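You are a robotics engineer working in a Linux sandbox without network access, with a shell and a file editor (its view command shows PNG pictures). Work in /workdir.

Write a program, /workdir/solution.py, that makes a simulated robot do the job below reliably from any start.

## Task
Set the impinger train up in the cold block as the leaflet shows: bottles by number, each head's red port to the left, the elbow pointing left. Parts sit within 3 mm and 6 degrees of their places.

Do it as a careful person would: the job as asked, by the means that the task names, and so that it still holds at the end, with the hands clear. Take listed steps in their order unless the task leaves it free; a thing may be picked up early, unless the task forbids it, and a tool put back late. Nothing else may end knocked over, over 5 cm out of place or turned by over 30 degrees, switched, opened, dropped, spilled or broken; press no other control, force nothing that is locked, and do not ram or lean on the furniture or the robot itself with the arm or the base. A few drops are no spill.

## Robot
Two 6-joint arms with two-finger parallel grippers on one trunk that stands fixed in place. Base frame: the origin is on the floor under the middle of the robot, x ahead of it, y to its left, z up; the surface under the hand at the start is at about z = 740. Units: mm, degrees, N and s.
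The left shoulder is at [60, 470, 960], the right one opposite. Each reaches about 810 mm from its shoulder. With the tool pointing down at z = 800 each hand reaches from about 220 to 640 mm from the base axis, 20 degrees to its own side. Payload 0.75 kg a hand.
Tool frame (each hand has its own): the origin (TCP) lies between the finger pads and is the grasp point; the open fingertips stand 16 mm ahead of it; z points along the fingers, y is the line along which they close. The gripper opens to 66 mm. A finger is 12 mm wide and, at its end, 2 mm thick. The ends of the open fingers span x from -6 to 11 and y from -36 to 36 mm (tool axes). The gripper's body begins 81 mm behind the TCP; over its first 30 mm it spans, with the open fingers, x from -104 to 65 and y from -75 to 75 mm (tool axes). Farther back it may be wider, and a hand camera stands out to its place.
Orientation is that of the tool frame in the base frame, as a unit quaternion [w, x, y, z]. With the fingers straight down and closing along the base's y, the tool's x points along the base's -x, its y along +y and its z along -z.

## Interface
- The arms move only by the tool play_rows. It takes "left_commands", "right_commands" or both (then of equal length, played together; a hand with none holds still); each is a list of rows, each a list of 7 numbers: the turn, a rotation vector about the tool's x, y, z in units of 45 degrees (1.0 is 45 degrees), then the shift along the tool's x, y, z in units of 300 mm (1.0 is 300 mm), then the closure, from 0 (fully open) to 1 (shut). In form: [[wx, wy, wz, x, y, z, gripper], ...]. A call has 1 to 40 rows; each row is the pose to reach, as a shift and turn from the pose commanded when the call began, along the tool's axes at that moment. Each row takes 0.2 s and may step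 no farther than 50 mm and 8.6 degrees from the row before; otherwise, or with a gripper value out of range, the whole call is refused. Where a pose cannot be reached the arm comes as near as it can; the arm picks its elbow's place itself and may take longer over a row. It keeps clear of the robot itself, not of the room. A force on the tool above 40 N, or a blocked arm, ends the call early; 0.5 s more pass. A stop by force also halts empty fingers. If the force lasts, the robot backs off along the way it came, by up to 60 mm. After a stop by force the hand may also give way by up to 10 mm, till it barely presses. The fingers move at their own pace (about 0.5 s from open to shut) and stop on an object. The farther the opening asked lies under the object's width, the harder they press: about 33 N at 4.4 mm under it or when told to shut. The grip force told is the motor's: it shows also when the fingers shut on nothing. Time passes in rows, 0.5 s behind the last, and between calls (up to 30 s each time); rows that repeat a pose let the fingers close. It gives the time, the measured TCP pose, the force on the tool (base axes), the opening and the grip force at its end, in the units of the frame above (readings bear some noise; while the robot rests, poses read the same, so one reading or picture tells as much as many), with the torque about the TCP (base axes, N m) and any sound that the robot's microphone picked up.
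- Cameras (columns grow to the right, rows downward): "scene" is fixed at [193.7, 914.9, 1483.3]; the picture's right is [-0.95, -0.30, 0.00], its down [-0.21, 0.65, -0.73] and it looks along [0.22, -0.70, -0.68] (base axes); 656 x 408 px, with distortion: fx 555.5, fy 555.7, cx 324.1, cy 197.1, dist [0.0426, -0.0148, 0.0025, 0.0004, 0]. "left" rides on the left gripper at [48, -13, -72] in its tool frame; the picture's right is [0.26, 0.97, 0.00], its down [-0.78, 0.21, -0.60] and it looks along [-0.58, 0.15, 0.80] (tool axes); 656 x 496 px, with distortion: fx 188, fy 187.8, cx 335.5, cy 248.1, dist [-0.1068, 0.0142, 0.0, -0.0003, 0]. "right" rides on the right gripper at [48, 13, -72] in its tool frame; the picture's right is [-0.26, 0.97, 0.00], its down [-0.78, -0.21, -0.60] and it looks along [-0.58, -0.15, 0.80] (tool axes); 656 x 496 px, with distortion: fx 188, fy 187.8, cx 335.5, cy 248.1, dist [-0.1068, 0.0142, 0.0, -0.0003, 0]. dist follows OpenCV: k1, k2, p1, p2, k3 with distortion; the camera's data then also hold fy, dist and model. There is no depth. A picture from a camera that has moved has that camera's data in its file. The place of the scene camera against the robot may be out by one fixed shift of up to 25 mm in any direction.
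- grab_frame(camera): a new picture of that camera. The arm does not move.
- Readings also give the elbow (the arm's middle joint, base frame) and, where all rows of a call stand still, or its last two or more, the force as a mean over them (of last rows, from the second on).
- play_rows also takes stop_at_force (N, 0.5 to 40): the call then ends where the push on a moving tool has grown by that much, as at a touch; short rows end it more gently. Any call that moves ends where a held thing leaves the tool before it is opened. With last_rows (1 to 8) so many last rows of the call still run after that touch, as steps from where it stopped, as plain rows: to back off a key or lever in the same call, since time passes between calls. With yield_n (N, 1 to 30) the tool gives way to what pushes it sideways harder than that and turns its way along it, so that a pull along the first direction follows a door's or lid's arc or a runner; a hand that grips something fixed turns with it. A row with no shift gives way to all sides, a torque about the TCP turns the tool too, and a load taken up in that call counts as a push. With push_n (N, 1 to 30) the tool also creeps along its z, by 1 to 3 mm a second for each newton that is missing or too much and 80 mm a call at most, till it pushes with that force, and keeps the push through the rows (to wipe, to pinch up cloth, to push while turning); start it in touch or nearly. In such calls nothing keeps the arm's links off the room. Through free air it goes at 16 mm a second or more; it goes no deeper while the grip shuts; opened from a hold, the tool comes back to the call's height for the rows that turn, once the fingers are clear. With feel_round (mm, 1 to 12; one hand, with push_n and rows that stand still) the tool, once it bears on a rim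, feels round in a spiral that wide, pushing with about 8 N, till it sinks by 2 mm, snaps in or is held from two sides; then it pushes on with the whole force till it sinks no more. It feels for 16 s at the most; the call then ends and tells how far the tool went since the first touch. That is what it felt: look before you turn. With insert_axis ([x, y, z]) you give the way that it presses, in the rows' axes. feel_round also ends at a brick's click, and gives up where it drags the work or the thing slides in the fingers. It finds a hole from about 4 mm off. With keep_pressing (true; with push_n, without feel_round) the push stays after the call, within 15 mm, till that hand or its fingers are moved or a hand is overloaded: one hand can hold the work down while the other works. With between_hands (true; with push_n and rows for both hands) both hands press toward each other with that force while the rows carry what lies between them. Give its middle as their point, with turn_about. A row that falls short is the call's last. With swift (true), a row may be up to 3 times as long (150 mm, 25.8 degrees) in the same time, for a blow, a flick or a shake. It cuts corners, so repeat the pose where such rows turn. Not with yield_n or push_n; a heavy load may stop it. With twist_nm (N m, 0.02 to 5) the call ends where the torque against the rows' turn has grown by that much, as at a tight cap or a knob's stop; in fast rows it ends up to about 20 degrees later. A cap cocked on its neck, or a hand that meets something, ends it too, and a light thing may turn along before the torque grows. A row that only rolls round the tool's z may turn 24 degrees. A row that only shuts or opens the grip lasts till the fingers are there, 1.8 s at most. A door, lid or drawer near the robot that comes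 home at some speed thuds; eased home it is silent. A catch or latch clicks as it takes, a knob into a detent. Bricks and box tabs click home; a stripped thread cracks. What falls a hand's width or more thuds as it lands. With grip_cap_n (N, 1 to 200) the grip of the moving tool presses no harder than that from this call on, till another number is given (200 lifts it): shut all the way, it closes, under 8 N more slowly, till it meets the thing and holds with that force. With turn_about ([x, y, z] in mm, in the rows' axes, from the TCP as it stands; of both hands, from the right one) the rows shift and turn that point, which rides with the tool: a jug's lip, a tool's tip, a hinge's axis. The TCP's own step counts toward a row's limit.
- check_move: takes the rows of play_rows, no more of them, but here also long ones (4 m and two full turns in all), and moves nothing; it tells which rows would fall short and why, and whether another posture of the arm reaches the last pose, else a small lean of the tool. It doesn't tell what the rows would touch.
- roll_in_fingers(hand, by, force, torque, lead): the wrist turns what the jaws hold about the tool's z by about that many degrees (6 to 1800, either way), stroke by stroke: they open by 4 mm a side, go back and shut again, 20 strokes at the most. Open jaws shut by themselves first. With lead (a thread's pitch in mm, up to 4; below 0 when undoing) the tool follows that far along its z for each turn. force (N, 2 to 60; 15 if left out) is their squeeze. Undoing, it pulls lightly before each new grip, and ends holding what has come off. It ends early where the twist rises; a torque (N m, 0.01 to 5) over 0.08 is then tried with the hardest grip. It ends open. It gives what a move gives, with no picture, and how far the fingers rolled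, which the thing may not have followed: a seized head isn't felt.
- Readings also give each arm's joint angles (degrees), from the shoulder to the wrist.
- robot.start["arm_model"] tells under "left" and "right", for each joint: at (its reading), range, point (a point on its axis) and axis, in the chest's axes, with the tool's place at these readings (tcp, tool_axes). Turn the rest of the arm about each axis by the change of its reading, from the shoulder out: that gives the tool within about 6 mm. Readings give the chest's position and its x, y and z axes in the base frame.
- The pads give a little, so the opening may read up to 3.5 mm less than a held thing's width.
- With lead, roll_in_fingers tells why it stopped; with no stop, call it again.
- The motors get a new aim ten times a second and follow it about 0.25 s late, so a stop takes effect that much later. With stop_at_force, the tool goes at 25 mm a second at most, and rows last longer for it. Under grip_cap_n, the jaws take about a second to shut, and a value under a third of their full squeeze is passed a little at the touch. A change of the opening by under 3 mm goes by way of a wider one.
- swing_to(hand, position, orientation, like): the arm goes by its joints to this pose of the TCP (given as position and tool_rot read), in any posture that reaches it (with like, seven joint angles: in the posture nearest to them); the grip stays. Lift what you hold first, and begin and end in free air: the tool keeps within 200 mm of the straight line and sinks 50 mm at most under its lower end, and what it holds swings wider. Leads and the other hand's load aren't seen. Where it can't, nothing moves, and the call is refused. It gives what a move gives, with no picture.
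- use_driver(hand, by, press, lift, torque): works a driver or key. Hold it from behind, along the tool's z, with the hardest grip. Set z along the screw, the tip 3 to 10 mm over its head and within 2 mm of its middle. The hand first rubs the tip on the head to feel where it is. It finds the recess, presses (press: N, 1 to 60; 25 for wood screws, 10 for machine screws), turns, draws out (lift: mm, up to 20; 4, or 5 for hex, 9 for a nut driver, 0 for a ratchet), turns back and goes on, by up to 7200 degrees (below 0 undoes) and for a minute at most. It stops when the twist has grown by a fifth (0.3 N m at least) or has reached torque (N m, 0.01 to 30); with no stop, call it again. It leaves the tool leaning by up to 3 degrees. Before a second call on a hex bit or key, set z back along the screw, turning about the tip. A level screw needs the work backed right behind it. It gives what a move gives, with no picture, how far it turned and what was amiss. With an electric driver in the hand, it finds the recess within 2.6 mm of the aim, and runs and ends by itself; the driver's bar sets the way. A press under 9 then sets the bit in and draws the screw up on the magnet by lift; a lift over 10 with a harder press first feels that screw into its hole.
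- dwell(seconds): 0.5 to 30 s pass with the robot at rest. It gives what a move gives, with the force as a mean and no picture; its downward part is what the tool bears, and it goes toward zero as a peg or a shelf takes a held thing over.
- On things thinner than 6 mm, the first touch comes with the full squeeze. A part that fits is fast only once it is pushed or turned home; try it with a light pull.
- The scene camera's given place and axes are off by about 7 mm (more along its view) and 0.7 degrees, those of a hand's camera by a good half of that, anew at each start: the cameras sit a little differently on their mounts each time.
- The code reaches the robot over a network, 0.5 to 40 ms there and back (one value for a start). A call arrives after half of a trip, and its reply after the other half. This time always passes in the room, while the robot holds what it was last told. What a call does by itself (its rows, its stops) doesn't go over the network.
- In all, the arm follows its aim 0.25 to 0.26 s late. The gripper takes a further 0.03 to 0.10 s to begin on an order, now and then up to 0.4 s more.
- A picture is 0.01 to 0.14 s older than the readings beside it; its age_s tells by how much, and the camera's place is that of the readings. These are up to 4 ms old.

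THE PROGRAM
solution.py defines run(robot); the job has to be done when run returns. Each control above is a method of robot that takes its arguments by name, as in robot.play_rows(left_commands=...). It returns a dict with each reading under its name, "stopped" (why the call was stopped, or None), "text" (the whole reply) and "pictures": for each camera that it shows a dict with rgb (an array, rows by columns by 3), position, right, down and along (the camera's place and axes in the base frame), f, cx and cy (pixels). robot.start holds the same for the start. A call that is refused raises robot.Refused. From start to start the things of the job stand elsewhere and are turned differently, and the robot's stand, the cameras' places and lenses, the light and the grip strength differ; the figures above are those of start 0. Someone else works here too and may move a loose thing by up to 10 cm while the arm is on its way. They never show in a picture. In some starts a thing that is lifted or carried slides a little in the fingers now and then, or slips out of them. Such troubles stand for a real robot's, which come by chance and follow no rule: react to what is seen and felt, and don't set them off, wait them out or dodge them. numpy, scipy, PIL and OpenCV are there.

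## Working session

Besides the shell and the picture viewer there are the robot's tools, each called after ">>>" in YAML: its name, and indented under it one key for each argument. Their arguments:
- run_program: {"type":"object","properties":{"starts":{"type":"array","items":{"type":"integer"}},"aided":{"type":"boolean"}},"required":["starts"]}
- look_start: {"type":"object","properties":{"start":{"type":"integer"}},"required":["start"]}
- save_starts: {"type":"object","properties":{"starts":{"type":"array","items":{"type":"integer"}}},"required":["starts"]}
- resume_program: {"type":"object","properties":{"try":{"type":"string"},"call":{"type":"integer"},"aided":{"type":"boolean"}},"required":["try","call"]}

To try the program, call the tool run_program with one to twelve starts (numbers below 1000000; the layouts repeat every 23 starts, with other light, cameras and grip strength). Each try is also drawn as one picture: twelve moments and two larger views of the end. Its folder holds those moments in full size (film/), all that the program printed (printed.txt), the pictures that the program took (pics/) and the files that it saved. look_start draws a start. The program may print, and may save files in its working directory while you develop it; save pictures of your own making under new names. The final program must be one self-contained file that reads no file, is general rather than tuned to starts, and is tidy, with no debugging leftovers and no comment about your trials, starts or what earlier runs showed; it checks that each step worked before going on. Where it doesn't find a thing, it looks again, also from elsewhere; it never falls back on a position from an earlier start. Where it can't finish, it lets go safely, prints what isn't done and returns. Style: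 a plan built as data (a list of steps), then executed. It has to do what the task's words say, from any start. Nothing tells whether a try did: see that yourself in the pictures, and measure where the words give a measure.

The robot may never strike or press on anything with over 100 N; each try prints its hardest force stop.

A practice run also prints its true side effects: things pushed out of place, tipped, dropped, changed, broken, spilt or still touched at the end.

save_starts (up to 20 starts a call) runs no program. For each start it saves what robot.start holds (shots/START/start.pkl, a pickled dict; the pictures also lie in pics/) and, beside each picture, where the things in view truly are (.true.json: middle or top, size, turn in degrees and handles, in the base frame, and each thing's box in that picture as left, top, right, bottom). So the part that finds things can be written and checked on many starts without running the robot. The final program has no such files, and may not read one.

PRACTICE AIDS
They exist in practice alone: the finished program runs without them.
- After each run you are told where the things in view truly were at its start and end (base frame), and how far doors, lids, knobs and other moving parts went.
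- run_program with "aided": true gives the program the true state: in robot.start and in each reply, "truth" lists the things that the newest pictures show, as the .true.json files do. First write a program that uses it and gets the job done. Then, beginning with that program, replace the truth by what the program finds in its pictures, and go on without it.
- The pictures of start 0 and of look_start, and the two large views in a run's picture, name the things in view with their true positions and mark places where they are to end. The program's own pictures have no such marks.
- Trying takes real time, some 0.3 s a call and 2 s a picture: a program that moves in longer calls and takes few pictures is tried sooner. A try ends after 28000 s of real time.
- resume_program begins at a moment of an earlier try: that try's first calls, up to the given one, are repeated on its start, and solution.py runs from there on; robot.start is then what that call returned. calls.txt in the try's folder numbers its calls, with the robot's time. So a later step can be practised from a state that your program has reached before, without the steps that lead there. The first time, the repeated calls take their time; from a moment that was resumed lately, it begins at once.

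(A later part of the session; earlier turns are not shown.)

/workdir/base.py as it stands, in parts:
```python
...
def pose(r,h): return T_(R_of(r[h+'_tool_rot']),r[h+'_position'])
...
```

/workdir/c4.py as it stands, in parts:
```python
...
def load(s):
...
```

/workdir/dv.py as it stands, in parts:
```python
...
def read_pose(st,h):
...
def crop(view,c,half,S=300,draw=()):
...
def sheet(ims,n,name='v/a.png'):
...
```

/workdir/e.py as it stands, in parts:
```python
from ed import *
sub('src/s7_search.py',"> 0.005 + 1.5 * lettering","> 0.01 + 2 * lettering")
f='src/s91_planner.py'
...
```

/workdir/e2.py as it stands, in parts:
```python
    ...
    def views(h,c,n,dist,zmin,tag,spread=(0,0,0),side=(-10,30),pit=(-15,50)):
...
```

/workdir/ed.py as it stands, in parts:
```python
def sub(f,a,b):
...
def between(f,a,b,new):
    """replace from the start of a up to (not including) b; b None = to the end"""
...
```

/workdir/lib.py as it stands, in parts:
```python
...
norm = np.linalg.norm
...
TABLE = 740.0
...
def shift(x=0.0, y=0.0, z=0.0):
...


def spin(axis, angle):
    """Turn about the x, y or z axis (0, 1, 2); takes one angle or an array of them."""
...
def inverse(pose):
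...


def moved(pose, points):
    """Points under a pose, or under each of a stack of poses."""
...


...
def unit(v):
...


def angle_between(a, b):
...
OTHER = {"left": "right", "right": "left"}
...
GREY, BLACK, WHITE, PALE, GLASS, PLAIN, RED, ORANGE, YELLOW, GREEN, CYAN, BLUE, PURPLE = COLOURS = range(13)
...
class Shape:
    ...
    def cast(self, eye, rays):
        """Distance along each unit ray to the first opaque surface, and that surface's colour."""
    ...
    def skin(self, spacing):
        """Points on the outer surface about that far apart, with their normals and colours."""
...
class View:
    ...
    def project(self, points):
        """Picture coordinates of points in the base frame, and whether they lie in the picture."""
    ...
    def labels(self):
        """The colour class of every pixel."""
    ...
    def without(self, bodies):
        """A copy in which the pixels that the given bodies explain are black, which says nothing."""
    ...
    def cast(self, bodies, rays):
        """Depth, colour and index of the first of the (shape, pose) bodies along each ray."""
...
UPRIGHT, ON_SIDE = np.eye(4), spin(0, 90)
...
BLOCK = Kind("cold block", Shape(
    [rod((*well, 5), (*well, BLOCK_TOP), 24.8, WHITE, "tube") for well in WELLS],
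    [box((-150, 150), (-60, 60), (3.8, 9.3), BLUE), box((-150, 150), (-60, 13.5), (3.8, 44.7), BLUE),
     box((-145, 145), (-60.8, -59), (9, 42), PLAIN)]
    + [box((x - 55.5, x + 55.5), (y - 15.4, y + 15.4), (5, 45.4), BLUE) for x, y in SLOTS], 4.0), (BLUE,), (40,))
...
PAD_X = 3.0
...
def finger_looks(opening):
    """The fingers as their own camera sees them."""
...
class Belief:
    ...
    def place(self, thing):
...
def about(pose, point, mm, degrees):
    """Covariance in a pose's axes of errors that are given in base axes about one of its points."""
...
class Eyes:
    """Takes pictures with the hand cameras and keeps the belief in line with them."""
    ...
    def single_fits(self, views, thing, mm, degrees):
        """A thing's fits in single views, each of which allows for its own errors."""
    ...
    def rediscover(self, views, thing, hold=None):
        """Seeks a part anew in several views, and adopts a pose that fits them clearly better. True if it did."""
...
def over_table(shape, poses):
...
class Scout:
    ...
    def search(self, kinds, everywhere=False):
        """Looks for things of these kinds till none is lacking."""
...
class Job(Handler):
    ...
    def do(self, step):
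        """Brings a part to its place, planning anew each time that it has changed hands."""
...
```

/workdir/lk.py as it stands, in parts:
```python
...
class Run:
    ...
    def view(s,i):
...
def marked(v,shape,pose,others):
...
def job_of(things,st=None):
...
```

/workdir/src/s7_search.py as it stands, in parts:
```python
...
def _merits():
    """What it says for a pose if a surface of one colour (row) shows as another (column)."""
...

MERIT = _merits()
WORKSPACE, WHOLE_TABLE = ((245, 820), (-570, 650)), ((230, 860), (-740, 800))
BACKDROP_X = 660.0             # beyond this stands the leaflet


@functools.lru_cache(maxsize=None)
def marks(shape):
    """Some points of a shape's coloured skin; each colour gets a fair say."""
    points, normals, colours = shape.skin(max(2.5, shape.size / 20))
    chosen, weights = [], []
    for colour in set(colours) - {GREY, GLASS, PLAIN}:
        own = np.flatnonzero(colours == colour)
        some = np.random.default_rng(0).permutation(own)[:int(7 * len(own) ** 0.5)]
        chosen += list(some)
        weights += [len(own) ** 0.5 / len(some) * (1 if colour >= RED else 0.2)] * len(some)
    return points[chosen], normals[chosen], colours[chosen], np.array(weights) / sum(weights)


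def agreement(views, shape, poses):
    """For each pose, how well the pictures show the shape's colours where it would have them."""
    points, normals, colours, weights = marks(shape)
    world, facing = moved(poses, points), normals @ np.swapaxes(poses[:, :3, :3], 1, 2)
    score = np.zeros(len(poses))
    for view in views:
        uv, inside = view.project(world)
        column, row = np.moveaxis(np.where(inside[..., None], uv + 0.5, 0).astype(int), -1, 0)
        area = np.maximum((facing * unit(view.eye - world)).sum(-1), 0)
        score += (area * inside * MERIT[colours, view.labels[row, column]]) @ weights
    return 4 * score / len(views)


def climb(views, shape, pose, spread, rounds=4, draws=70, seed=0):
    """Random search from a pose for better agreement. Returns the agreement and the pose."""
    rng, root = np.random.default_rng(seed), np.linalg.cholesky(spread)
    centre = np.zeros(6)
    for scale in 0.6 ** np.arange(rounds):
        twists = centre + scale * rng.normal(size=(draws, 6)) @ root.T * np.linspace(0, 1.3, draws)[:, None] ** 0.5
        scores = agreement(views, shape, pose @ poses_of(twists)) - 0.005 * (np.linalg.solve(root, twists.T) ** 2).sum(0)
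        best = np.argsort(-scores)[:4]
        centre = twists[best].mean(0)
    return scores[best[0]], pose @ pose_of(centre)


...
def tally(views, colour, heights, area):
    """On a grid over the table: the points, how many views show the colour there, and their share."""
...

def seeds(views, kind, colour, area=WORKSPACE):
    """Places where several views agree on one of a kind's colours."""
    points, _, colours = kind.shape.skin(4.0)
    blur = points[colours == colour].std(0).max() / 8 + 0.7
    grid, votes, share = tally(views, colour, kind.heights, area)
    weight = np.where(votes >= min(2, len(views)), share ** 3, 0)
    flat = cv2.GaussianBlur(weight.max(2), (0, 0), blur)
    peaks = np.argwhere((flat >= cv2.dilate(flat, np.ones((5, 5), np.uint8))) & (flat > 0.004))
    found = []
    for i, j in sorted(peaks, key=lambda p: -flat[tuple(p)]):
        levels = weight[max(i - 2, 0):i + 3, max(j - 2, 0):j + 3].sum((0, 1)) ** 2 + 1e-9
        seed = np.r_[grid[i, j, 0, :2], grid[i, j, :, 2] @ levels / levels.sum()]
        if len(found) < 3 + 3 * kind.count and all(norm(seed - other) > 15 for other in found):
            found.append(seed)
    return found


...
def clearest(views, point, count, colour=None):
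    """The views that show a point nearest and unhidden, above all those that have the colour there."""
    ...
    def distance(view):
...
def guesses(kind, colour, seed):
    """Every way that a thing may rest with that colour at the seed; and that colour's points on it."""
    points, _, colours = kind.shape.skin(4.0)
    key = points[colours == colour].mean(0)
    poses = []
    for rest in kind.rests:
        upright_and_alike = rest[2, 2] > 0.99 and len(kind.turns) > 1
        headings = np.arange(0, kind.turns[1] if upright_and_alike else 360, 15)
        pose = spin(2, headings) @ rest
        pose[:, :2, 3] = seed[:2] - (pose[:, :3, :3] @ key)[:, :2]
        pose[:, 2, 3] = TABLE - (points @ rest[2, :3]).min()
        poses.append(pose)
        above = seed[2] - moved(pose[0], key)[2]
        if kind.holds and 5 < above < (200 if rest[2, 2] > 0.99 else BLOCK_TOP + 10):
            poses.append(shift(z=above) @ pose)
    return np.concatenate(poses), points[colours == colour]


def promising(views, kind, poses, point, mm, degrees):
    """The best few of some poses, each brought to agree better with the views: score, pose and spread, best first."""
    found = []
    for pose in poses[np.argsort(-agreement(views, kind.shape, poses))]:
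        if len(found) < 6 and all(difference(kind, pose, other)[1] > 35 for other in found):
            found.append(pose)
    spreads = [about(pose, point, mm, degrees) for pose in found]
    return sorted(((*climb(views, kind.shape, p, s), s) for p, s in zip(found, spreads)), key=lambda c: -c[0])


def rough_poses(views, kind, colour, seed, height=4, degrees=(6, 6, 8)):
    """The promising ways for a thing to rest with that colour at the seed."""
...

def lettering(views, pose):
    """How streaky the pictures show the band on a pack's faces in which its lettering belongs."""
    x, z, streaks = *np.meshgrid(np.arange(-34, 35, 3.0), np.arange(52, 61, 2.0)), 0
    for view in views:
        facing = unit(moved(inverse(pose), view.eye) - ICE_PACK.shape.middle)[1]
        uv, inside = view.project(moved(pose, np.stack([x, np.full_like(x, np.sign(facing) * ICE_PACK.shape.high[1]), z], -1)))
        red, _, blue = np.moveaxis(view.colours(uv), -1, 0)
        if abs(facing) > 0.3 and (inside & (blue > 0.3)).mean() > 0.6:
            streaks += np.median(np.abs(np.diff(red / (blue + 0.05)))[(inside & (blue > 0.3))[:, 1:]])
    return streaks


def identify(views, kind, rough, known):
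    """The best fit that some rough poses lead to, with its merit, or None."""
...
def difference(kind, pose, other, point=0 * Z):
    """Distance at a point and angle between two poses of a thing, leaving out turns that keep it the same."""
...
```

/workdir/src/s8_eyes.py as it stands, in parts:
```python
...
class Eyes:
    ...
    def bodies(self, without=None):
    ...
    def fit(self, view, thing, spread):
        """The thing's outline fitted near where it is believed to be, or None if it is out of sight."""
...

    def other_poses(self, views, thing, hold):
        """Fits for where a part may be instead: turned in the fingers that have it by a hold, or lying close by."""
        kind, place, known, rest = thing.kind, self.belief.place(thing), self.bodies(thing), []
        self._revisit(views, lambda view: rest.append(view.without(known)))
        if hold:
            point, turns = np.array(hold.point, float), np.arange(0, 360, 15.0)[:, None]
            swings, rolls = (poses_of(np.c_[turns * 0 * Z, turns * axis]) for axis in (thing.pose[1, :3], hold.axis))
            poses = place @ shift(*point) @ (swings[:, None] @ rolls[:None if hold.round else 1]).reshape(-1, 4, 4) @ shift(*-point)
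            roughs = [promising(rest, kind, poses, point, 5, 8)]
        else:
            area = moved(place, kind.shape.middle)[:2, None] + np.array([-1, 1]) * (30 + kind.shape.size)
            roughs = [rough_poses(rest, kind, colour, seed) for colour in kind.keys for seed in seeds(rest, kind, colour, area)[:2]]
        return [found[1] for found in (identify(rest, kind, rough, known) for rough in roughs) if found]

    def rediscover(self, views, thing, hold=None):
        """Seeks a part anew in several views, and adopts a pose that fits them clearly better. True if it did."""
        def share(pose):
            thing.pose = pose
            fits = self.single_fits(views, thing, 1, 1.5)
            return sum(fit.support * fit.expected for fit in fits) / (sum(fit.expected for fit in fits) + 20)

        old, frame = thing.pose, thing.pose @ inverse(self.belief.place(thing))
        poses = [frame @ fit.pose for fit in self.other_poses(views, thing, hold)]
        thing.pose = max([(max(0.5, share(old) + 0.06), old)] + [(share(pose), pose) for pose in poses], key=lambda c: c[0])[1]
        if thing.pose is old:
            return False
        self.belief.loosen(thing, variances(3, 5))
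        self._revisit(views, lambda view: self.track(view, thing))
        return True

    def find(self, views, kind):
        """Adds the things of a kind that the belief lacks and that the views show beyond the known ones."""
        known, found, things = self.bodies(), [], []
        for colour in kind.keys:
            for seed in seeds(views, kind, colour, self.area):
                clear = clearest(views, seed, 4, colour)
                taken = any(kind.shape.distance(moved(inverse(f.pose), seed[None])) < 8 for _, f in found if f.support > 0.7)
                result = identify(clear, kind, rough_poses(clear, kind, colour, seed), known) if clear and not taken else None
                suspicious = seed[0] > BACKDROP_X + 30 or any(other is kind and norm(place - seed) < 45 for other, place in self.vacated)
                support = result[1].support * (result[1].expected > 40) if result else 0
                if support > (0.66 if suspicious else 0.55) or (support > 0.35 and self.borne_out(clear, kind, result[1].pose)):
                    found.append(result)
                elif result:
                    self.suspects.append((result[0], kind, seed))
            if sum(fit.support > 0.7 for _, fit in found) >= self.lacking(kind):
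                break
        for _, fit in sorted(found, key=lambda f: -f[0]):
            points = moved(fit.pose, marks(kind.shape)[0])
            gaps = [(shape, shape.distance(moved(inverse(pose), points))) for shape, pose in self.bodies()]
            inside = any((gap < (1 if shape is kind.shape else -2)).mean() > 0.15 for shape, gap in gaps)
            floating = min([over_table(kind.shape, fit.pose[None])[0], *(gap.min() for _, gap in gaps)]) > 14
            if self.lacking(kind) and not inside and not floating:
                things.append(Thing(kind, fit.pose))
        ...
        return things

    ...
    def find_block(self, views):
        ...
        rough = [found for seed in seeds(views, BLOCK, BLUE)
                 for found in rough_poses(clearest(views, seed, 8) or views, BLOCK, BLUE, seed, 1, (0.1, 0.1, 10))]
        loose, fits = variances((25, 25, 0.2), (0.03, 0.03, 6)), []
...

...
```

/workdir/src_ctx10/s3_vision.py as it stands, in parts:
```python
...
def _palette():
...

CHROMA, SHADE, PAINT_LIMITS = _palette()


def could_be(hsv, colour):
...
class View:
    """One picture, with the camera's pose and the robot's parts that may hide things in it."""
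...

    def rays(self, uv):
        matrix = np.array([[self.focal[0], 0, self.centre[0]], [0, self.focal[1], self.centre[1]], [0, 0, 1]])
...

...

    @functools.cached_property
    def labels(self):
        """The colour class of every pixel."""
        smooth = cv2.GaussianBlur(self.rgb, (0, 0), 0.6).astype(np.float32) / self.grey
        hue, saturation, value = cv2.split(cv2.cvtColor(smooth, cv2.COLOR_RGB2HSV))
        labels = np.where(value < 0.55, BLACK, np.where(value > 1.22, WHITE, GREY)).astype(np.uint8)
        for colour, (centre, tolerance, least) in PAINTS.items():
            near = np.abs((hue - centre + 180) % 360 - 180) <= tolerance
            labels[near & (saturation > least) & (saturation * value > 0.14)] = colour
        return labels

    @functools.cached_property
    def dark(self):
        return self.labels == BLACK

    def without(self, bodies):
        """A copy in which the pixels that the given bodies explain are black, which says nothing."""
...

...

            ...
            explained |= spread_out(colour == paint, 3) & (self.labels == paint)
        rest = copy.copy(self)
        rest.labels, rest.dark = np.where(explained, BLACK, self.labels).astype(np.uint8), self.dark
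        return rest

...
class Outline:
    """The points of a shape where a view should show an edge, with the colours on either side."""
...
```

```bash
cd /workdir && export OMP_NUM_THREADS=1 && cat > r1.py <<'E'
from lk import *
import re
class Still(Eyes):
    def _revisit(s,views,visit):
        for v in views: visit(v)
    def _aim(s,v): pass
def truth_at(R,i,name,near):
    for j in list(range(i,max(i-12,0),-1)):
        r=R.R.log[j][2]
        if 'truth' in r:
            T=r['truth']; T=T['things'] if isinstance(T,dict) else T
            c=[t for t in T if name in t['name'] and norm(np.array(t['centre'])-near)<110]
            if c: t=min(c,key=lambda t:norm(np.array(t['centre'])-near)); return np.array(t['centre']),t.get('tilt',0)
def cases(folder):
    L=open('runs/%s/diary.txt'%folder).read().split('\n'); out=[]
    for n,l in enumerate(L):
        m=re.search(r'#(\d+) confirm (.*)',l)
        if m and m.group(2) not in ('rack','cold block'):
            ids=[]; held=False
            for k in L[n+1:]:
                if ' look ' in k: ids.append(int(re.search(r'#(\d+)',k).group(1))); held|='*'+m.group(2)[:3] in k
                elif 'swing' not in k: break
            if len(ids)>=2: out.append((m.group(2),ids,held,L[n+1:n+1+len(ids)]))
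    return out
def test(folder,name,ids,held):
    R=Run(folder); views=[R.view(i)[0] for i in ids]; things=R.view(ids[-1])[1]
    axis=lambda v,p: angle_between(p-v.eye,v.pose[:3,2])+norm(p-v.eye)/10
    c=[t for t in things if t[0].name==name]; k,p=min(c,key=lambda t:sum(norm(moved(t[1],t[0].shape.middle)-v.tool[:3,3]) for v in views))
    J=job_of([(a.name,b) for a,b in things]); B=J.belief; E=Still(J.arms,B); t=[x for x in B.things if x.pose is p][0]
    B.spread=lambda thing,camera=None: about(thing.pose,thing.kind.shape.middle,0.8,0.6); B.see=lambda *a: None
    hold=None
    if held:
        S=pickle.load(open('runs/%s/states.pkl'%folder,'rb')); other=OTHER[views[0].hand]
        j=max(q for q in range(ids[0]+1) if other+'_joint angles' in R.R.log[q][2])
        tool=read_pose(R.R.log[j][2],other); hs=[h for h in k.holds]; w=R.R.log[j][2][other+'_width']
        hold=min(hs,key=lambda h:abs(h.width-w-1)*3+norm(moved(p,np.array(h.point,float))-moved(tool,np.array([3,0,6.]))))
        B.tool=lambda h,q=None: tool; t.holder=other; t.pose=inverse(tool)@p
        for v in views: v.robot_parts=v.robot_parts+[(finger_looks(w),tool)]
    centre={'head':np.array([0,0,-28.])}.get(name,k.shape.middle)
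    tr=truth_at(R,ids[-1],{'head':'head','ice pack':'pack','bridge':'bridge'}.get(name,name.split()[0]),moved(p,centre))
    d=lambda P: 'n/a' if tr is None else '%.0f mm %.0f deg'%(norm(moved(P,centre)-tr[0]),angle_between(P[:3,2],Z)-tr[1])
    t0=time.time(); r=E.rediscover(views,t,hold); P=B.place(t)
    f=E.single_fits(views,t,1,1.5)
    print(folder,name,ids,'held' if held else '','before',d(p),'| ADOPTED' if r else '| kept',d(P) if r else '',['%.2f'%x.support for x in f],'%.1fs'%(time.time()-t0),flush=True)
    return views,k,p,P
if __name__=='__main__':
    for folder in sys.argv[1:]:
        for name,ids,held,_ in cases(folder): test(folder,name,ids,held)
E
python r1.py 032_start49 032_start51 032_start48 032_start56 032_start73 032_start47 032_start64
```

```text
032_start49 ice pack [111, 114] held before 9 mm 0 deg | kept  ['0.94', '1.00'] 0.3s
032_start49 ice pack [157, 159, 161]  before 15 mm 0 deg | kept  ['0.07', '0.00', '0.64'] 0.6s
032_start49 head [526, 528, 531, 534] held before 19 mm -88 deg | kept  ['0.03', '0.01', '0.00', '0.05'] 0.5s
032_start49 head [545, 547]  before 32 mm 17 deg | kept  ['0.69', '0.43'] 0.3s
032_start51 head [303, 306, 308]  before 33 mm 4 deg | ADOPTED 7 mm -0 deg ['0.51', '0.76', '0.90'] 1.6s
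032_start51 head [360, 363, 365]  before 60 mm 51 deg | ADOPTED 54 mm 4 deg ['0.88', '0.88', '0.92'] 1.5s
032_start51 head [450, 452] held before 17 mm 5 deg | kept  ['0.12', '0.75'] 0.5s
032_start51 head [469, 472, 474, 477] held before 9 mm -26 deg | kept  ['0.02', '0.05', '0.06', '0.18'] 0.8s
032_start51 head [496, 498, 500]  before 79 mm -2 deg | kept  ['0.01', '0.01', '0.01'] 0.2s
032_start48 bottle 3 [193, 195, 197]  before 3 mm 0 deg | kept  ['0.93', '0.94', '0.96'] 0.5s
032_start48 head [326, 328] held before 2 mm -0 deg | kept  ['0.85', '0.94'] 0.4s
032_start48 head [411, 413] held before 3 mm 1 deg | kept  ['0.77', '0.68'] 0.5s
032_start48 elbow [440, 442, 444]  before 91 mm 2 deg | kept  ['0.00', '0.00', '0.00'] 0.2s
032_start48 elbow [465, 468, 470]  before 83 mm -3 deg | kept  ['0.00', '0.00', '0.00'] 0.2s
032_start48 bridge [602, 604, 606]  before 3 mm 0 deg | kept  ['0.96', '0.81', '0.98'] 0.7s
032_start56 bottle 3 [217, 219, 222]  before 4 mm 1 deg | kept  ['0.78', '0.89', '0.95'] 0.5s
032_start56 head [401, 403] held before 4 mm 1 deg | kept  ['0.83', '0.95'] 0.4s
032_start56 drying tube [603, 605, 608, 610]  before 4 mm 0 deg | kept  ['0.65', '0.83', '0.59', '0.74'] 0.3s
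032_start73 head [292, 294, 296]  before 7 mm 0 deg | kept  ['0.98', '0.88', '0.83'] 1.5s
032_start73 head [372, 375, 378] held before 5 mm -3 deg | kept  ['0.83', '0.54', '0.81'] 0.6s
032_start73 bridge [434, 436, 438]  before 8 mm -0 deg | kept  ['0.00', '0.00', '0.00'] 0.2s
032_start73 bridge [599, 601, 603]  before n/a | kept  ['0.00', '0.00', '0.00'] 0.2s
032_start47 head [326, 329, 332] held before 7 mm 1 deg | kept  ['0.91', '0.66', '0.61'] 0.6s
032_start47 head [364, 366, 368]  before 6 mm 2 deg | kept  ['0.96', '0.84', '0.94'] 1.2s
```

```bash
cd /workdir && export OMP_NUM_THREADS=1 && cat > r2.py <<'E'
from r1 import *
import lib
got={}
op=Eyes.other_poses
def spy(s,views,thing,hold):
    r=op(s,views,thing,hold); got['f']=r; print('hold',hold and hold.point,[(round(f.support,2),f.expected) for f in r]); return r
Eyes.other_poses=spy
pr=lib.promising
def spy2(*a):
    r=pr(*a); print([round(x[0],2) for x in r]); got['r']=r; return r
lib.promising=spy2
ims=[]
for folder,name,ids,held in eval(sys.argv[1]):
    views,k,p,P=test(folder,name,ids,held)
    q=got['f'][0].pose if got['f'] else got['r'][0][1]
    for v in (views*4)[:4]: ims.append(crop(v,moved(p,k.shape.middle),80,320,marked(v,k.shape,q,[])))
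sheet(ims,4)
E
python r2.py "[('032_start49','head',[526,528,531,534],1),('032_start51','head',[469,472,474,477],1),('032_start49','head',[545,547,549,558],0)]"
```

```text
[np.float64(0.01), np.float64(0.01), np.float64(0.01), np.float64(0.0), np.float64(-0.06), np.float64(-0.06)]
hold (-9.2, 0, -26) []
032_start49 head [526, 528, 531, 534] held before 19 mm -88 deg | kept  ['0.03', '0.01', '0.00', '0.05'] 0.5s
[np.float64(0.03), np.float64(-0.0), np.float64(-0.01), np.float64(-0.03), np.float64(-0.05), np.float64(-0.05)]
hold (0, 0, 10) [(np.float64(0.16), np.int64(338))]
032_start51 head [469, 472, 474, 477] held before 9 mm -26 deg | kept  ['0.02', '0.05', '0.06', '0.18'] 0.8s
[np.float64(-0.04), np.float64(-0.04), np.float64(-0.04), np.float64(-0.05), np.float64(-0.06), np.float64(-0.06)]
[np.float64(-0.39), np.float64(-0.39), np.float64(-0.4), np.float64(-0.4), np.float64(-0.42), np.float64(-0.44)]
hold None []
032_start49 head [545, 547, 549, 558]  before 31 mm 29 deg | kept  ['0.80', '0.44', '0.38', '0.87'] 0.8s
```

View /workdir/v/a.png

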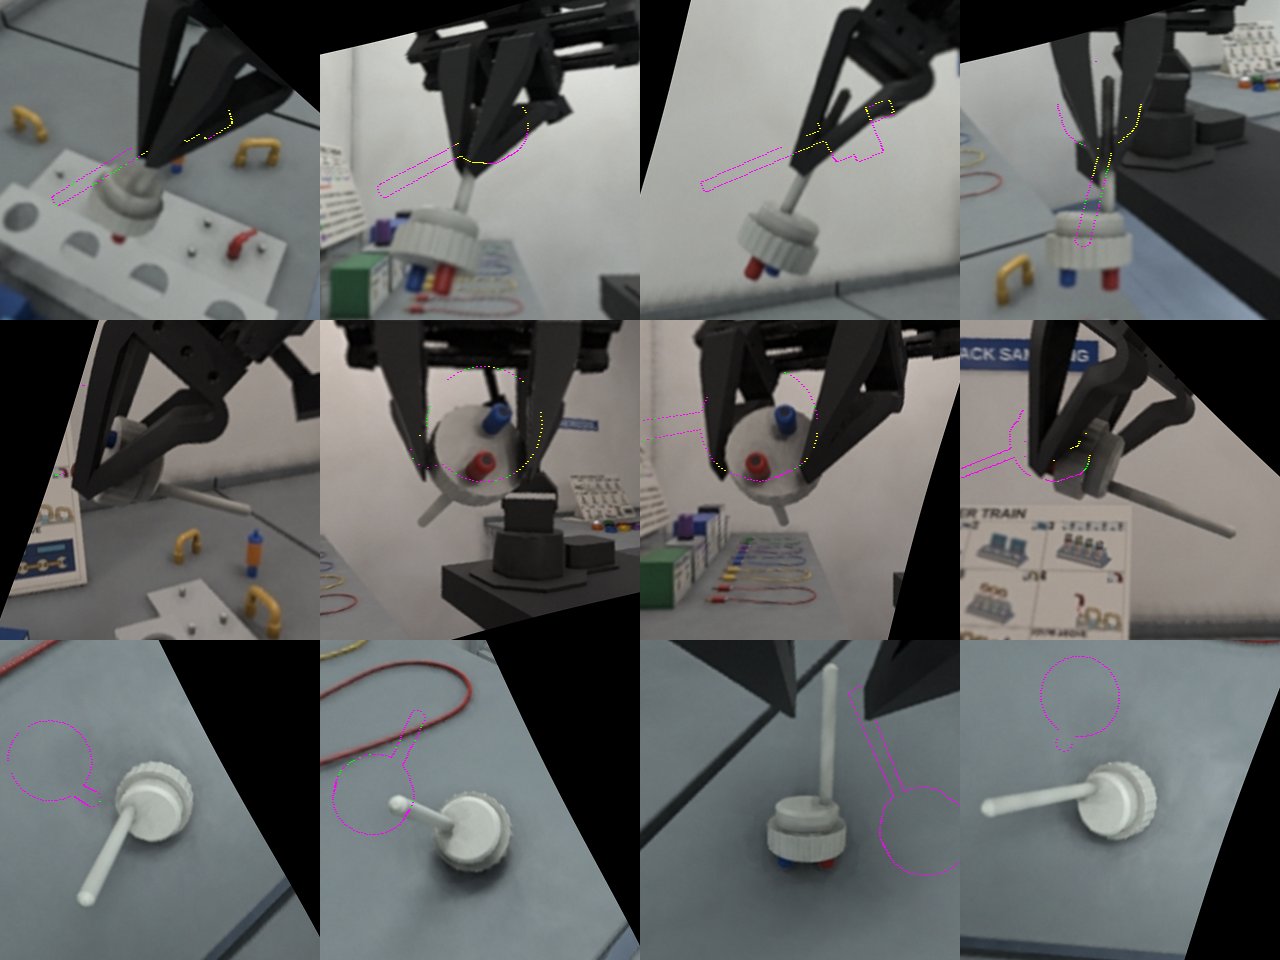

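```bash
cd /workdir && export OMP_NUM_THREADS=1 && cat all3.sh w23.py && grep -n "def inverse" -A10 src/s1_geom.py && grep -n "def moved" -A6 src/s1_geom.py && grep -n "def viewpoints" -A32 src/s91_planner.py
```

```text
export OMP_NUM_THREADS=1
(python w23.py ${A:-030_start9 030_start10 030_start13 030_start16 030_start19 030_start23 030_start25 030_start26} > /tmp/a.txt 2>&1 & python w23.py ${B:-030_start29 030_start31 030_start35 030_start37 031_start28 031_start33 031_start50 031_start58} > /tmp/b.txt 2>&1; wait); cat /tmp/a.txt /tmp/b.txt | cut -c1-300
"""survey regression on recorded runs"""
from w22 import *
NAMES={'red impinger bottle':'bottle 1','yellow impinger bottle':'bottle 2','green impinger bottle':'bottle 3','purple impinger bottle':'bottle 4','impinger head':'head','bridge tube':'bridge','inlet elbow':'elbow','drying tube':'drying tube','ice pack':'ice pack','cold block':'cold block'}
for folder in sys.argv[1:]:
    J=surveyed(folder); t0=time.time(); R=J.arms.robot
    try: J.survey()
    except SystemExit as e: print(folder,e)
    T={}
    for n,k,r in R.log[:40]:
        for t in (r['truth']['things'] if isinstance(r.get('truth'),dict) else r.get('truth') or ()):
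            if t['name'] in NAMES and 'centre' in t: T[(NAMES[t['name']],)+tuple(np.round(np.array(t['centre'])/8))]=np.array(t['centre'])
    false=[(t.kind.name,J.middle(t).round().tolist()) for t in J.loose() if min([norm(J.middle(t)-m) for k,m in T.items() if k[0]==t.kind.name],default=99)>28]
    print(folder,'%.0fs'%(time.time()-t0),'lack',[k.name+'*%d'%J.eyes.lacking(k) for k in PARTS+[RACK,BOARD] if J.eyes.lacking(k)],'board',[t.pose[:2,3].round().tolist() for t in J.eyes.of_kind(BOARD)],'FALSE' if false else '',*false,flush=True)
69:def inverse(pose):
70-    out = np.zeros_like(pose)
71-    out[..., :3, :3] = np.swapaxes(pose[..., :3, :3], -1, -2)
72-    out[..., :3, 3:] = -out[..., :3, :3] @ pose[..., :3, 3:]
73-    out[..., 3, 3] = 1
74-    return out
75-
76-
77-def moved(pose, points):
78-    """Points under a pose, or under each of a stack of poses."""
79-    if pose.ndim == 2:
77:def moved(pose, points):
78-    """Points under a pose, or under each of a stack of poses."""
79-    if pose.ndim == 2:
80-        return points @ pose[:3, :3].T + pose[:3, 3]
81-    return points @ np.swapaxes(pose[..., :3, :3], -1, -2) + pose[..., None, :3, 3]
82-
83-
506:    def viewpoints(self, point, count, hands, holder):
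507-        """(hand, posture) from which the cameras see a point closely, from directions well apart."""
508-        looks = np.array([spin(2, heading) @ spin(1, -pitch) @ POINTING_DOWN @ spin(2, roll)
509-                          for heading in range(0, 360, 30) for pitch in (10, 25, 40) + (65, 90) * bool(holder) for roll in range(0, 360, 60)])
510-        room, options = self.room(arm=holder), []
511-        for hand, distance in itertools.product(hands, (200, 260)):
512-            tools = shift(*point) @ looks @ shift(-58, 13 * SIDE[hand], 72 - distance)
513-            postures = self.belief.posture(hand, tools)
514-            costs = strain(postures) + distance / 100 + np.nan_to_num(np.abs(postures[:, [3, 5]]).sum(1)) / 300
515-            options += [(costs[i], hand, postures[i], tools[i]) for i in np.flatnonzero(np.isfinite(costs))]
516-        chosen, sights = [], []
517-        while options and len(chosen) < count:
518-            crowding = [sum(3 * np.exp(-angle_between(tool[:3, 2], s) / 20) for s in sights) for *_, tool in options]
519-            _, hand, q, tool = options.pop(int(np.argmin([o[0] + c for o, c in zip(options, crowding)])))
520-            hidden = room.gap(SIGHT_LINE, shift(*(point - tool[:3, 3])) @ tool[None], COARSE)[0] < 0
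521-            if not hidden and np.min(room.arm_gaps(hand, q[None], tool[None], OPENING)) > 20:
522-                chosen.append((hand, q))
523-                sights.append(tool[:3, 2])
524-        return sorted(chosen, key=lambda c: c[0])
```

```bash
cd /workdir && export OMP_NUM_THREADS=1 && export A="032_start46 032_start47 032_start48 032_start49 032_start51 032_start53" B="032_start56 032_start57 032_start60 032_start63 032_start64 032_start73" && bash all3.sh && python - <<'E'
from ed import *
f='src/s7_search.py'
between(f,'def agreement(','def climb(','''@functools.lru_cache(maxsize=None)
def exposure(shape):
    """From each of the SIGHTS, how squarely each of a shape's marks is seen; 0 where the shape hides it."""
    points, normals = marks(shape)[:2]
    rows = []
    for eye in shape.middle + (200 + shape.size) * SIGHTS:
        rays = unit(points - eye)
        rows.append(np.maximum(-(rays * normals).sum(1), 0) * (shape.cast(eye, rays)[0] > norm(points - eye, axis=1) - 3))
    return np.array(rows)


def agreement(views, shape, poses):
    """For each pose, how well the pictures show the shape's colours where it would have them."""
    points, _, colours, weights = marks(shape)
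    world, score = moved(poses, points), np.zeros(len(poses))
    for view in views:
        uv, inside = view.project(world)
        column, row = np.moveaxis(np.where(inside[..., None], uv + 0.5, 0).astype(int), -1, 0)
        sight = np.argmax((moved(inverse(poses), view.eye[None])[:, 0] - shape.middle) @ SIGHTS.T, 1)
        score += (exposure(shape)[sight] * inside * MERIT[colours, view.labels[row, column]]) @ weights
    return 4 * score / len(views)


''')
sub(f,'''MERIT = _merits()
''','''def _directions(count):
    """Unit vectors spread evenly over all directions."""
    height, turn = 1 - (2 * np.arange(count) + 1) / count, np.pi * (3 - 5 ** 0.5) * np.arange(count)
    return np.c_[np.sqrt(1 - height ** 2)[:, None] * np.c_[np.cos(turn), np.sin(turn)], height]


MERIT, SIGHTS = _merits(), _directions(400)
ATTITUDES = np.concatenate([spin(2, np.degrees(np.arctan2(y, x))) @ spin(1, np.degrees(np.arccos(z))) @ spin(2, np.arange(0, 360, 20))
                            for x, y, z in _directions(100)])
''')
E
python build.py && bash all3.sh
```

```text
032_start46 23s lack [] board [[561.0, -157.0]] 
032_start47 25s lack ['head*1'] board [[472.0, -173.0]] 
032_start48 28s lack ['head*1'] board [[430.0, -221.0]] 
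032_start49 23s lack ['bottle 3*1', 'head*1'] board [[474.0, -180.0]] 
032_start51 25s lack ['ice pack*1', 'head*1'] board [[478.0, -225.0]] FALSE ('head', [569.0, -77.0, 797.0])
032_start53 22s lack [] board [[431.0, -170.0]] 
032_start56 27s lack ['bottle 4*1', 'head*1'] board [[402.0, -223.0]] 
032_start57 23s lack [] board [[469.0, -362.0]] 
032_start60 29s lack [] board [[491.0, -401.0]] 
032_start63 18s lack [] board [[474.0, -374.0]] 
032_start64 20s lack [] board [[474.0, -321.0]] 
032_start73 20s lack [] board [[485.0, -271.0]] 
032_start46 17s lack [] board [[561.0, -157.0]] 
032_start47 21s lack ['head*1'] board [[474.0, -172.0]] 
032_start48 26s lack ['head*1'] board [[430.0, -221.0]] 
032_start49 23s lack ['bridge*1', 'head*1'] board [[474.0, -180.0]] 
032_start51 24s lack ['ice pack*1', 'head*1'] board [[478.0, -225.0]] 
032_start53 20s lack [] board [[431.0, -170.0]] 
032_start56 20s lack ['bottle 4*1', 'head*1'] board [[402.0, -223.0]] 
032_start57 19s lack [] board [[469.0, -362.0]] 
032_start60 26s lack [] board [[491.0, -401.0]] 
032_start63 18s lack [] board [[474.0, -374.0]] 
032_start64 19s lack [] board [[474.0, -321.0]] 
032_start73 19s lack [] board [[485.0, -271.0]] 
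```

```bash
cd /workdir && export OMP_NUM_THREADS=1 && python - <<'E'
from ed import *
f='src/s7_search.py'
sub(f,'''def seeds(views, kind, colour, area=WORKSPACE):
    """Places where several views agree on one of a kind's colours."""
    points, _, colours = kind.shape.skin(4.0)
    blur = points[colours == colour].std(0).max() / 8 + 0.7
    grid, votes, share = tally(views, colour, kind.heights, area)
''','''def patch(kind, colour):
    """The middle of a colour's part of a thing's skin, and how far it spreads."""
    points, _, colours = kind.shape.skin(4.0)
    return points[colours == colour].mean(0), points[colours == colour].std(0).max()


def seeds(views, kind, colour, area=WORKSPACE, heights=None):
    """Places where several views agree on one of a kind's colours."""
    blur = patch(kind, colour)[1] / 8 + 0.7
    grid, votes, share = tally(views, colour, kind.heights if heights is None else heights, area)
''')
sub(f,'''    """Every way that a thing may rest with that colour at the seed; and that colour's points on it."""
    points, _, colours = kind.shape.skin(4.0)
    key = points[colours == colour].mean(0)
    poses = []
''','''    """Every way that a thing may rest with that colour at the seed."""
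    points, key, poses = kind.shape.skin(4.0)[0], patch(kind, colour)[0], []
''')
sub(f,"    return np.concatenate(poses), points[colours == colour]\n","    return np.concatenate(poses)\n")
between(f,'def promising(','def lettering(','''def rough_poses(views, kind, colour, poses, height=4, degrees=(6, 6, 8)):
    """The best few of some guesses, each brought to agree better with the views: score, pose and spread, best first."""
    (key, extent), found = patch(kind, colour), []
    for pose in poses[np.argsort(-agreement(views, kind.shape, poses))]:
        if len(found) < 6 and all(difference(kind, pose, other)[1] > 35 for other in found):
            found.append(pose)
    spreads = [about(pose, key, (4 + 0.6 * extent, 4 + 0.6 * extent, height), degrees) for pose in found]
    return sorted(((*climb(views, kind.shape, p, s), s) for p, s in zip(found, spreads)), key=lambda c: -c[0])


''')
f='src/s8_eyes.py'
sub(f,"                result = identify(clear, kind, rough_poses(clear, kind, colour, seed), known) if clear and not taken else None\n","""                if taken or not clear:
                    continue
                result = identify(clear, kind, rough_poses(clear, kind, colour, guesses(kind, colour, seed)), known)
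""")
sub(f,"rough_poses(clearest(views, seed, 8) or views, BLOCK, BLUE, seed, 1, (0.1, 0.1, 10))]","rough_poses(clearest(views, seed, 8) or views, BLOCK, BLUE, guesses(BLOCK, BLUE, seed), 1, (0.1, 0.1, 10))]")
between(f,'    def other_poses(','    def rediscover(','''    def other_poses(self, views, thing):
        """Fits for where a part may be instead: close by and turned any way, and between the fingers if it is held."""
        kind, known, rest, fits = thing.kind, self.bodies(thing), [], []
        self._revisit(views, lambda view: rest.append(view.without(known)))
        *area, (low, high) = moved(self.belief.place(thing), kind.shape.middle)[:, None] + np.array([-1, 1]) * (30 + kind.shape.size)
        for colour in kind.keys:
            for seed in seeds(rest, kind, colour, area, np.arange(max(low - TABLE, 4), high - TABLE, 6))[:2]:
                poses = shift(*seed) @ ATTITUDES @ shift(*-patch(kind, colour)[0])
                if thing.holder:
                    pads = moved(inverse(poses) @ self.belief.tool(thing.holder), np.array([[PAD_X, 0, 6]]))[:, 0]
                    poses = poses[kind.shape.distance(pads) < 10]
                poses = poses[over_table(kind.shape, poses) > -12]
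                for rough in rough_poses(rest, kind, colour, poses, 5, 9) if len(poses) else ():
                    fits.append(identify(rest, kind, [rough], known))
        return [fit for _, fit in sorted(filter(None, fits), key=lambda f: -f[0])[:4]]

''')
sub(f,"def rediscover(self, views, thing, hold=None):","def rediscover(self, views, thing):")
sub(f,"self.other_poses(views, thing, hold)]","self.other_poses(views, thing)]")
sub('r1.py',"E.rediscover(views,t,hold)","E.rediscover(views,t)")
sub('r2.py',"""def spy(s,views,thing,hold):
    r=op(s,views,thing,hold); got['f']=r; print('hold',hold and hold.point,""","""def spy(s,views,thing):
    r=op(s,views,thing); got['f']=r; print(""")
sub('r2.py',"pr=lib.promising","pr=lib.rough_poses")
sub('r2.py',"lib.promising=spy2","lib.rough_poses=spy2")
sub('r2.py',"print([round(x[0],2) for x in r])","print(a[2],len(a[3]),np.array([x[0] for x in r]))")
sub('r2.py',"[(round(f.support,2),f.expected) for f in r]","['%.2f/%d'%(f.support,f.expected) for f in r]")
sub('r2.py',"q=got['f'][0].pose if got['f'] else got['r'][0][1]","q=P if not np.allclose(P,p) else got['f'][0].pose if got['f'] else got['r'][0][1]")
E
python build.py; grep -n "def over_table" -A5 src/*.py;  python r2.py "[('032_start49','head',[526,528,531,534],1),('032_start51','head',[469,472,474,477],1),('032_start49','head',[545,547,549,558],0)]"
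```

```text
src/s90_room.py:53:def over_table(shape, poses):
src/s90_room.py-54-    points = shape.skin(COARSE)[0] if shape.rods else np.vstack([corners for corners, _ in shape.hulls])
src/s90_room.py-55-    return (poses[:, 2, :3] @ points.T).min(1) + poses[:, 2, 3] - TABLE
src/s90_room.py-56-
src/s90_room.py-57-
src/s90_room.py-58-def off_bounds(hand, tools):
11 12 [ 0.11  0.11  0.07  0.02 -0.03 -0.05]
['0.45/685', '0.40/725', '0.33/654', '0.10/684']
032_start49 head [526, 528, 531, 534] held before 19 mm -88 deg | kept  ['0.03', '0.01', '0.00', '0.05'] 1.2s
6 1674 [0.31 0.23 0.21 0.19 0.17 0.13]
11 1006 [0.29 0.27 0.25 0.23 0.21 0.21]
11 22 [-0.14 -0.17 -0.17 -0.25 -0.27 -0.27]
['0.70/440', '0.54/352', '0.50/402', '0.44/416']
032_start51 head [469, 472, 474, 477] held before 9 mm -26 deg | ADOPTED 89 mm 37 deg ['0.58', '0.67', '0.32', '0.63'] 2.6s
6 1649 [-0.1  -0.11 -0.11 -0.11 -0.11 -0.11]
6 1703 [-0.11 -0.11 -0.11 -0.11 -0.13 -0.14]
[]
032_start49 head [545, 547, 549, 558]  before 31 mm 29 deg | kept  ['0.80', '0.44', '0.38', '0.87'] 0.6s
```

View /workdir/v/a.png

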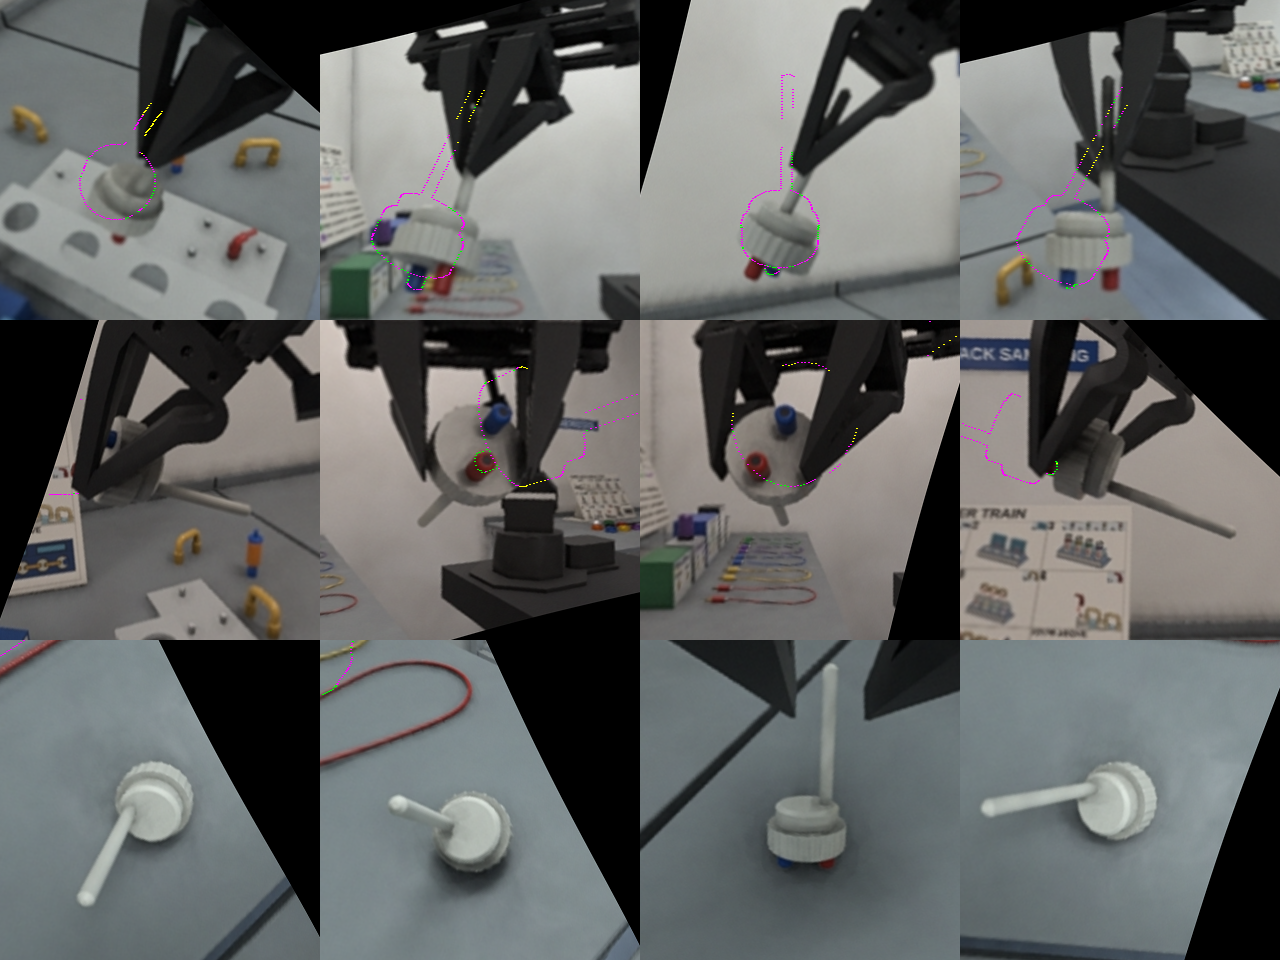

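```bash
cd /workdir && export OMP_NUM_THREADS=1 && python - <<'E'
from ed import *
f='src/s7_search.py'
between(f,'def _directions(','WORKSPACE, WHOLE_TABLE','''def _frames(count):
    """Frames whose z axes are spread evenly over all directions."""
    return spin(2, 137.508 * np.arange(count)) @ spin(1, np.degrees(np.arccos(1 - (2 * np.arange(count) + 1) / count)))


MERIT, SIGHTS = _merits(), _frames(240)
ATTITUDES = (_frames(100)[:, None] @ spin(2, np.arange(0, 360, 20))).reshape(-1, 4, 4)
''')
between(f,'''@functools.lru_cache(maxsize=None)
def exposure''','def climb(','''@functools.lru_cache(maxsize=None)
def aspects(shape):
    """Along each of the SIGHTS: how squarely a shape's marks are seen, and the ends of some bits of its outline."""
    points, normals = marks(shape)[:2]
    exposure, rims = [], []
    for pose in shift(*shape.middle) @ SIGHTS @ shift(z=-200 - shape.size):
        view = View({"rgb": np.empty((600, 600, 3)), "f": 300, "cx": 300, "cy": 300}, pose)
        rays, outline = unit(points - view.eye), Outline(view, shape, UPRIGHT, [])
        open_to_view = shape.cast(view.eye, rays)[0] > norm(points - view.eye, axis=1) - 3
        exposure.append(np.maximum(-(rays * normals).sum(1), 0) * open_to_view)
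        some = np.linspace(0, len(outline.points) - 1, 60).astype(int)
        rims.append([outline.points[some], outline.points[some] + outline.tangents[some]])
    return np.array(exposure), np.array(rims)


def agreement(views, shape, poses):
    """For each pose, how well the pictures show the shape's colours and edges where it would have them."""
    points, _, colours, weights = marks(shape)
    (exposure, rims), world, score = aspects(shape), moved(poses, points), np.zeros(len(poses))
    for view in views:
        sight = np.argmax((shape.middle - moved(inverse(poses), view.eye[None])[:, 0]) @ SIGHTS[:, :3, 2].T, 1)
        row, column, inside = view.pixels(world)
        score += 4 * (exposure[sight] * inside * MERIT[colours, view.labels[row, column]]) @ weights
        rim = moved(poses[:, None], rims[sight])
        row, column, inside = view.pixels(rim[:, 0])
        along = np.diff(view.project(rim)[0], axis=1)[:, 0]
        slant = np.round(np.arctan2(along[..., 1], along[..., 0]) / np.pi * SLANTS).astype(int) % SLANTS
        score += EDGE_SAY * (view.edges[slant, row // 2, column // 2] * (inside & (view.labels[row, column] != BLACK))).mean(1)
    return score / len(views)


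''')
sub(f,"BACKDROP_X = 660.0 ","EDGE_SAY = 1.0\nBACKDROP_X = 660.0 ")
f='src/s3_vision.py'
sub(f,'''    def rays(self, uv):''','''    def pixels(self, points):
        """The rows and columns at which points show, and whether they do."""
        uv, inside = self.project(points)
        column, row = np.moveaxis(np.where(inside[..., None], uv + 0.5, 0).astype(int), -1, 0)
        return row, column, inside

    def rays(self, uv):''')
sub(f,'''    def without(self, bodies):''','''    @functools.cached_property
    def edges(self):
        """For each of the SLANTS, at half the size: how much an edge of that slant stands out near every pixel."""
        level = np.log(cv2.GaussianBlur(self.rgb, (0, 0), 0.8).astype(np.float32).mean(2) + 10)
        slope = np.gradient(level, axis=1) + 1j * np.gradient(level, axis=0)
        strength, maps = np.clip(np.abs(slope) / 0.03 - 0.2, 0, 1), []
        for slant in np.arange(SLANTS) * np.pi / SLANTS:
            edge = cv2.pyrDown(np.float32(strength * np.sin(np.angle(slope) - slant) ** 12))
            edge = cv2.GaussianBlur(cv2.dilate(edge, np.ones((3, 3), np.uint8)), (0, 0), 0.7)
            maps.append(edge - cv2.GaussianBlur(edge, (0, 0), 6))
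        return np.array(maps)

    def without(self, bodies):''')
sub(f,"CHROMA, SHADE, PAINT_LIMITS = _palette()\n","CHROMA, SHADE, PAINT_LIMITS = _palette()\nSLANTS = 8                     # how many directions of edges are told apart\n")
sub(f,"        rest = copy.copy(self)\n        rest.labels, rest.dark = np.where(explained, BLACK, self.labels).astype(np.uint8), self.dark\n","        rest = copy.copy(self)\n        rest.labels, rest.dark, rest.edges = np.where(explained, BLACK, self.labels).astype(np.uint8), self.dark, self.edges\n")
f='src/s8_eyes.py'
sub(f,"return sum(fit.support * fit.expected for fit in fits) / (sum(fit.expected for fit in fits) + 20)","return sum(fit.count + fit.support * fit.expected for fit in fits) / (2 * sum(fit.expected for fit in fits) + 40)")
sub('r1.py',"""tool=read_pose(R.R.log[j][2],other);""","""st=[s for s in S if s['i']<=ids[0]][-1]; B.errors=st['errors']; tool=B.tool(other,np.array(R.R.log[j][2][other+'_joint angles'])[JJ]);""")
sub('r1.py',"class Still","JJ=[0,1,3,4,5,6]\nclass Still")
sub('r1.py',"['%.2f'%x.support for x in f]","['%.2f/%.2f'%(x.support,x.count/max(x.expected,1)) for x in f]")
E
grep -n "joint angles" src/*.py; grep -n "def spin" -A10 src/s1_geom.py
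python build.py; python r2.py "[('032_start49','head',[526,528,531,534],1),('032_start51','head',[469,472,474,477],1),('032_start49','head',[545,547,549,558],0)]"
```

```text
36:def spin(axis, angle):
37-    """Turn about the x, y or z axis (0, 1, 2); takes one angle or an array of them."""
38-    angle = np.asarray(angle, float) * RAD
39-    pose = np.zeros(angle.shape + (4, 4))
40-    i, j = (axis + 1) % 3, (axis + 2) % 3
41-    pose[..., axis, axis] = pose[..., 3, 3] = 1
42-    pose[..., i, i] = pose[..., j, j] = np.cos(angle)
43-    pose[..., j, i] = np.sin(angle)
44-    pose[..., i, j] = -np.sin(angle)
45-    return pose
46-
6 18 [0.46 0.19 0.18 0.1  0.08 0.05]
6 13 [ 0.05  0.01 -0.01 -0.04 -0.05 -0.06]
11 17 [ 0.46  0.17  0.12  0.07  0.07 -0.  ]
['0.70/678', '0.69/680', '0.45/644', '0.42/737']
032_start49 head [526, 528, 531, 534] held before 19 mm -88 deg | ADOPTED 10 mm -0 deg ['0.94/0.77', '0.88/0.73', '0.89/0.94', '0.87/0.71'] 3.6s
6 1017 [0.42 0.24 0.23 0.2  0.17 0.17]
11 951 [0.49 0.31 0.3  0.28 0.22 0.2 ]
11 21 [-0.12 -0.18 -0.21 -0.21 -0.29 -0.33]
['0.81/666', '0.82/667', '0.47/669', '0.44/397']
032_start51 head [469, 472, 474, 477] held before 9 mm -26 deg | ADOPTED 7 mm -0 deg ['0.78/0.64', '0.93/0.90', '0.93/0.95', '0.76/0.76'] 3.4s
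6 1649 [ 0.02  0.01 -0.03 -0.04 -0.05 -0.1 ]
6 1703 [-0.06 -0.06 -0.07 -0.07 -0.07 -0.09]
[]
032_start49 head [545, 547, 549, 558]  before 31 mm 29 deg | kept  ['0.80/0.80', '0.44/0.44', '0.38/0.38', '0.87/0.88'] 1.8s
```

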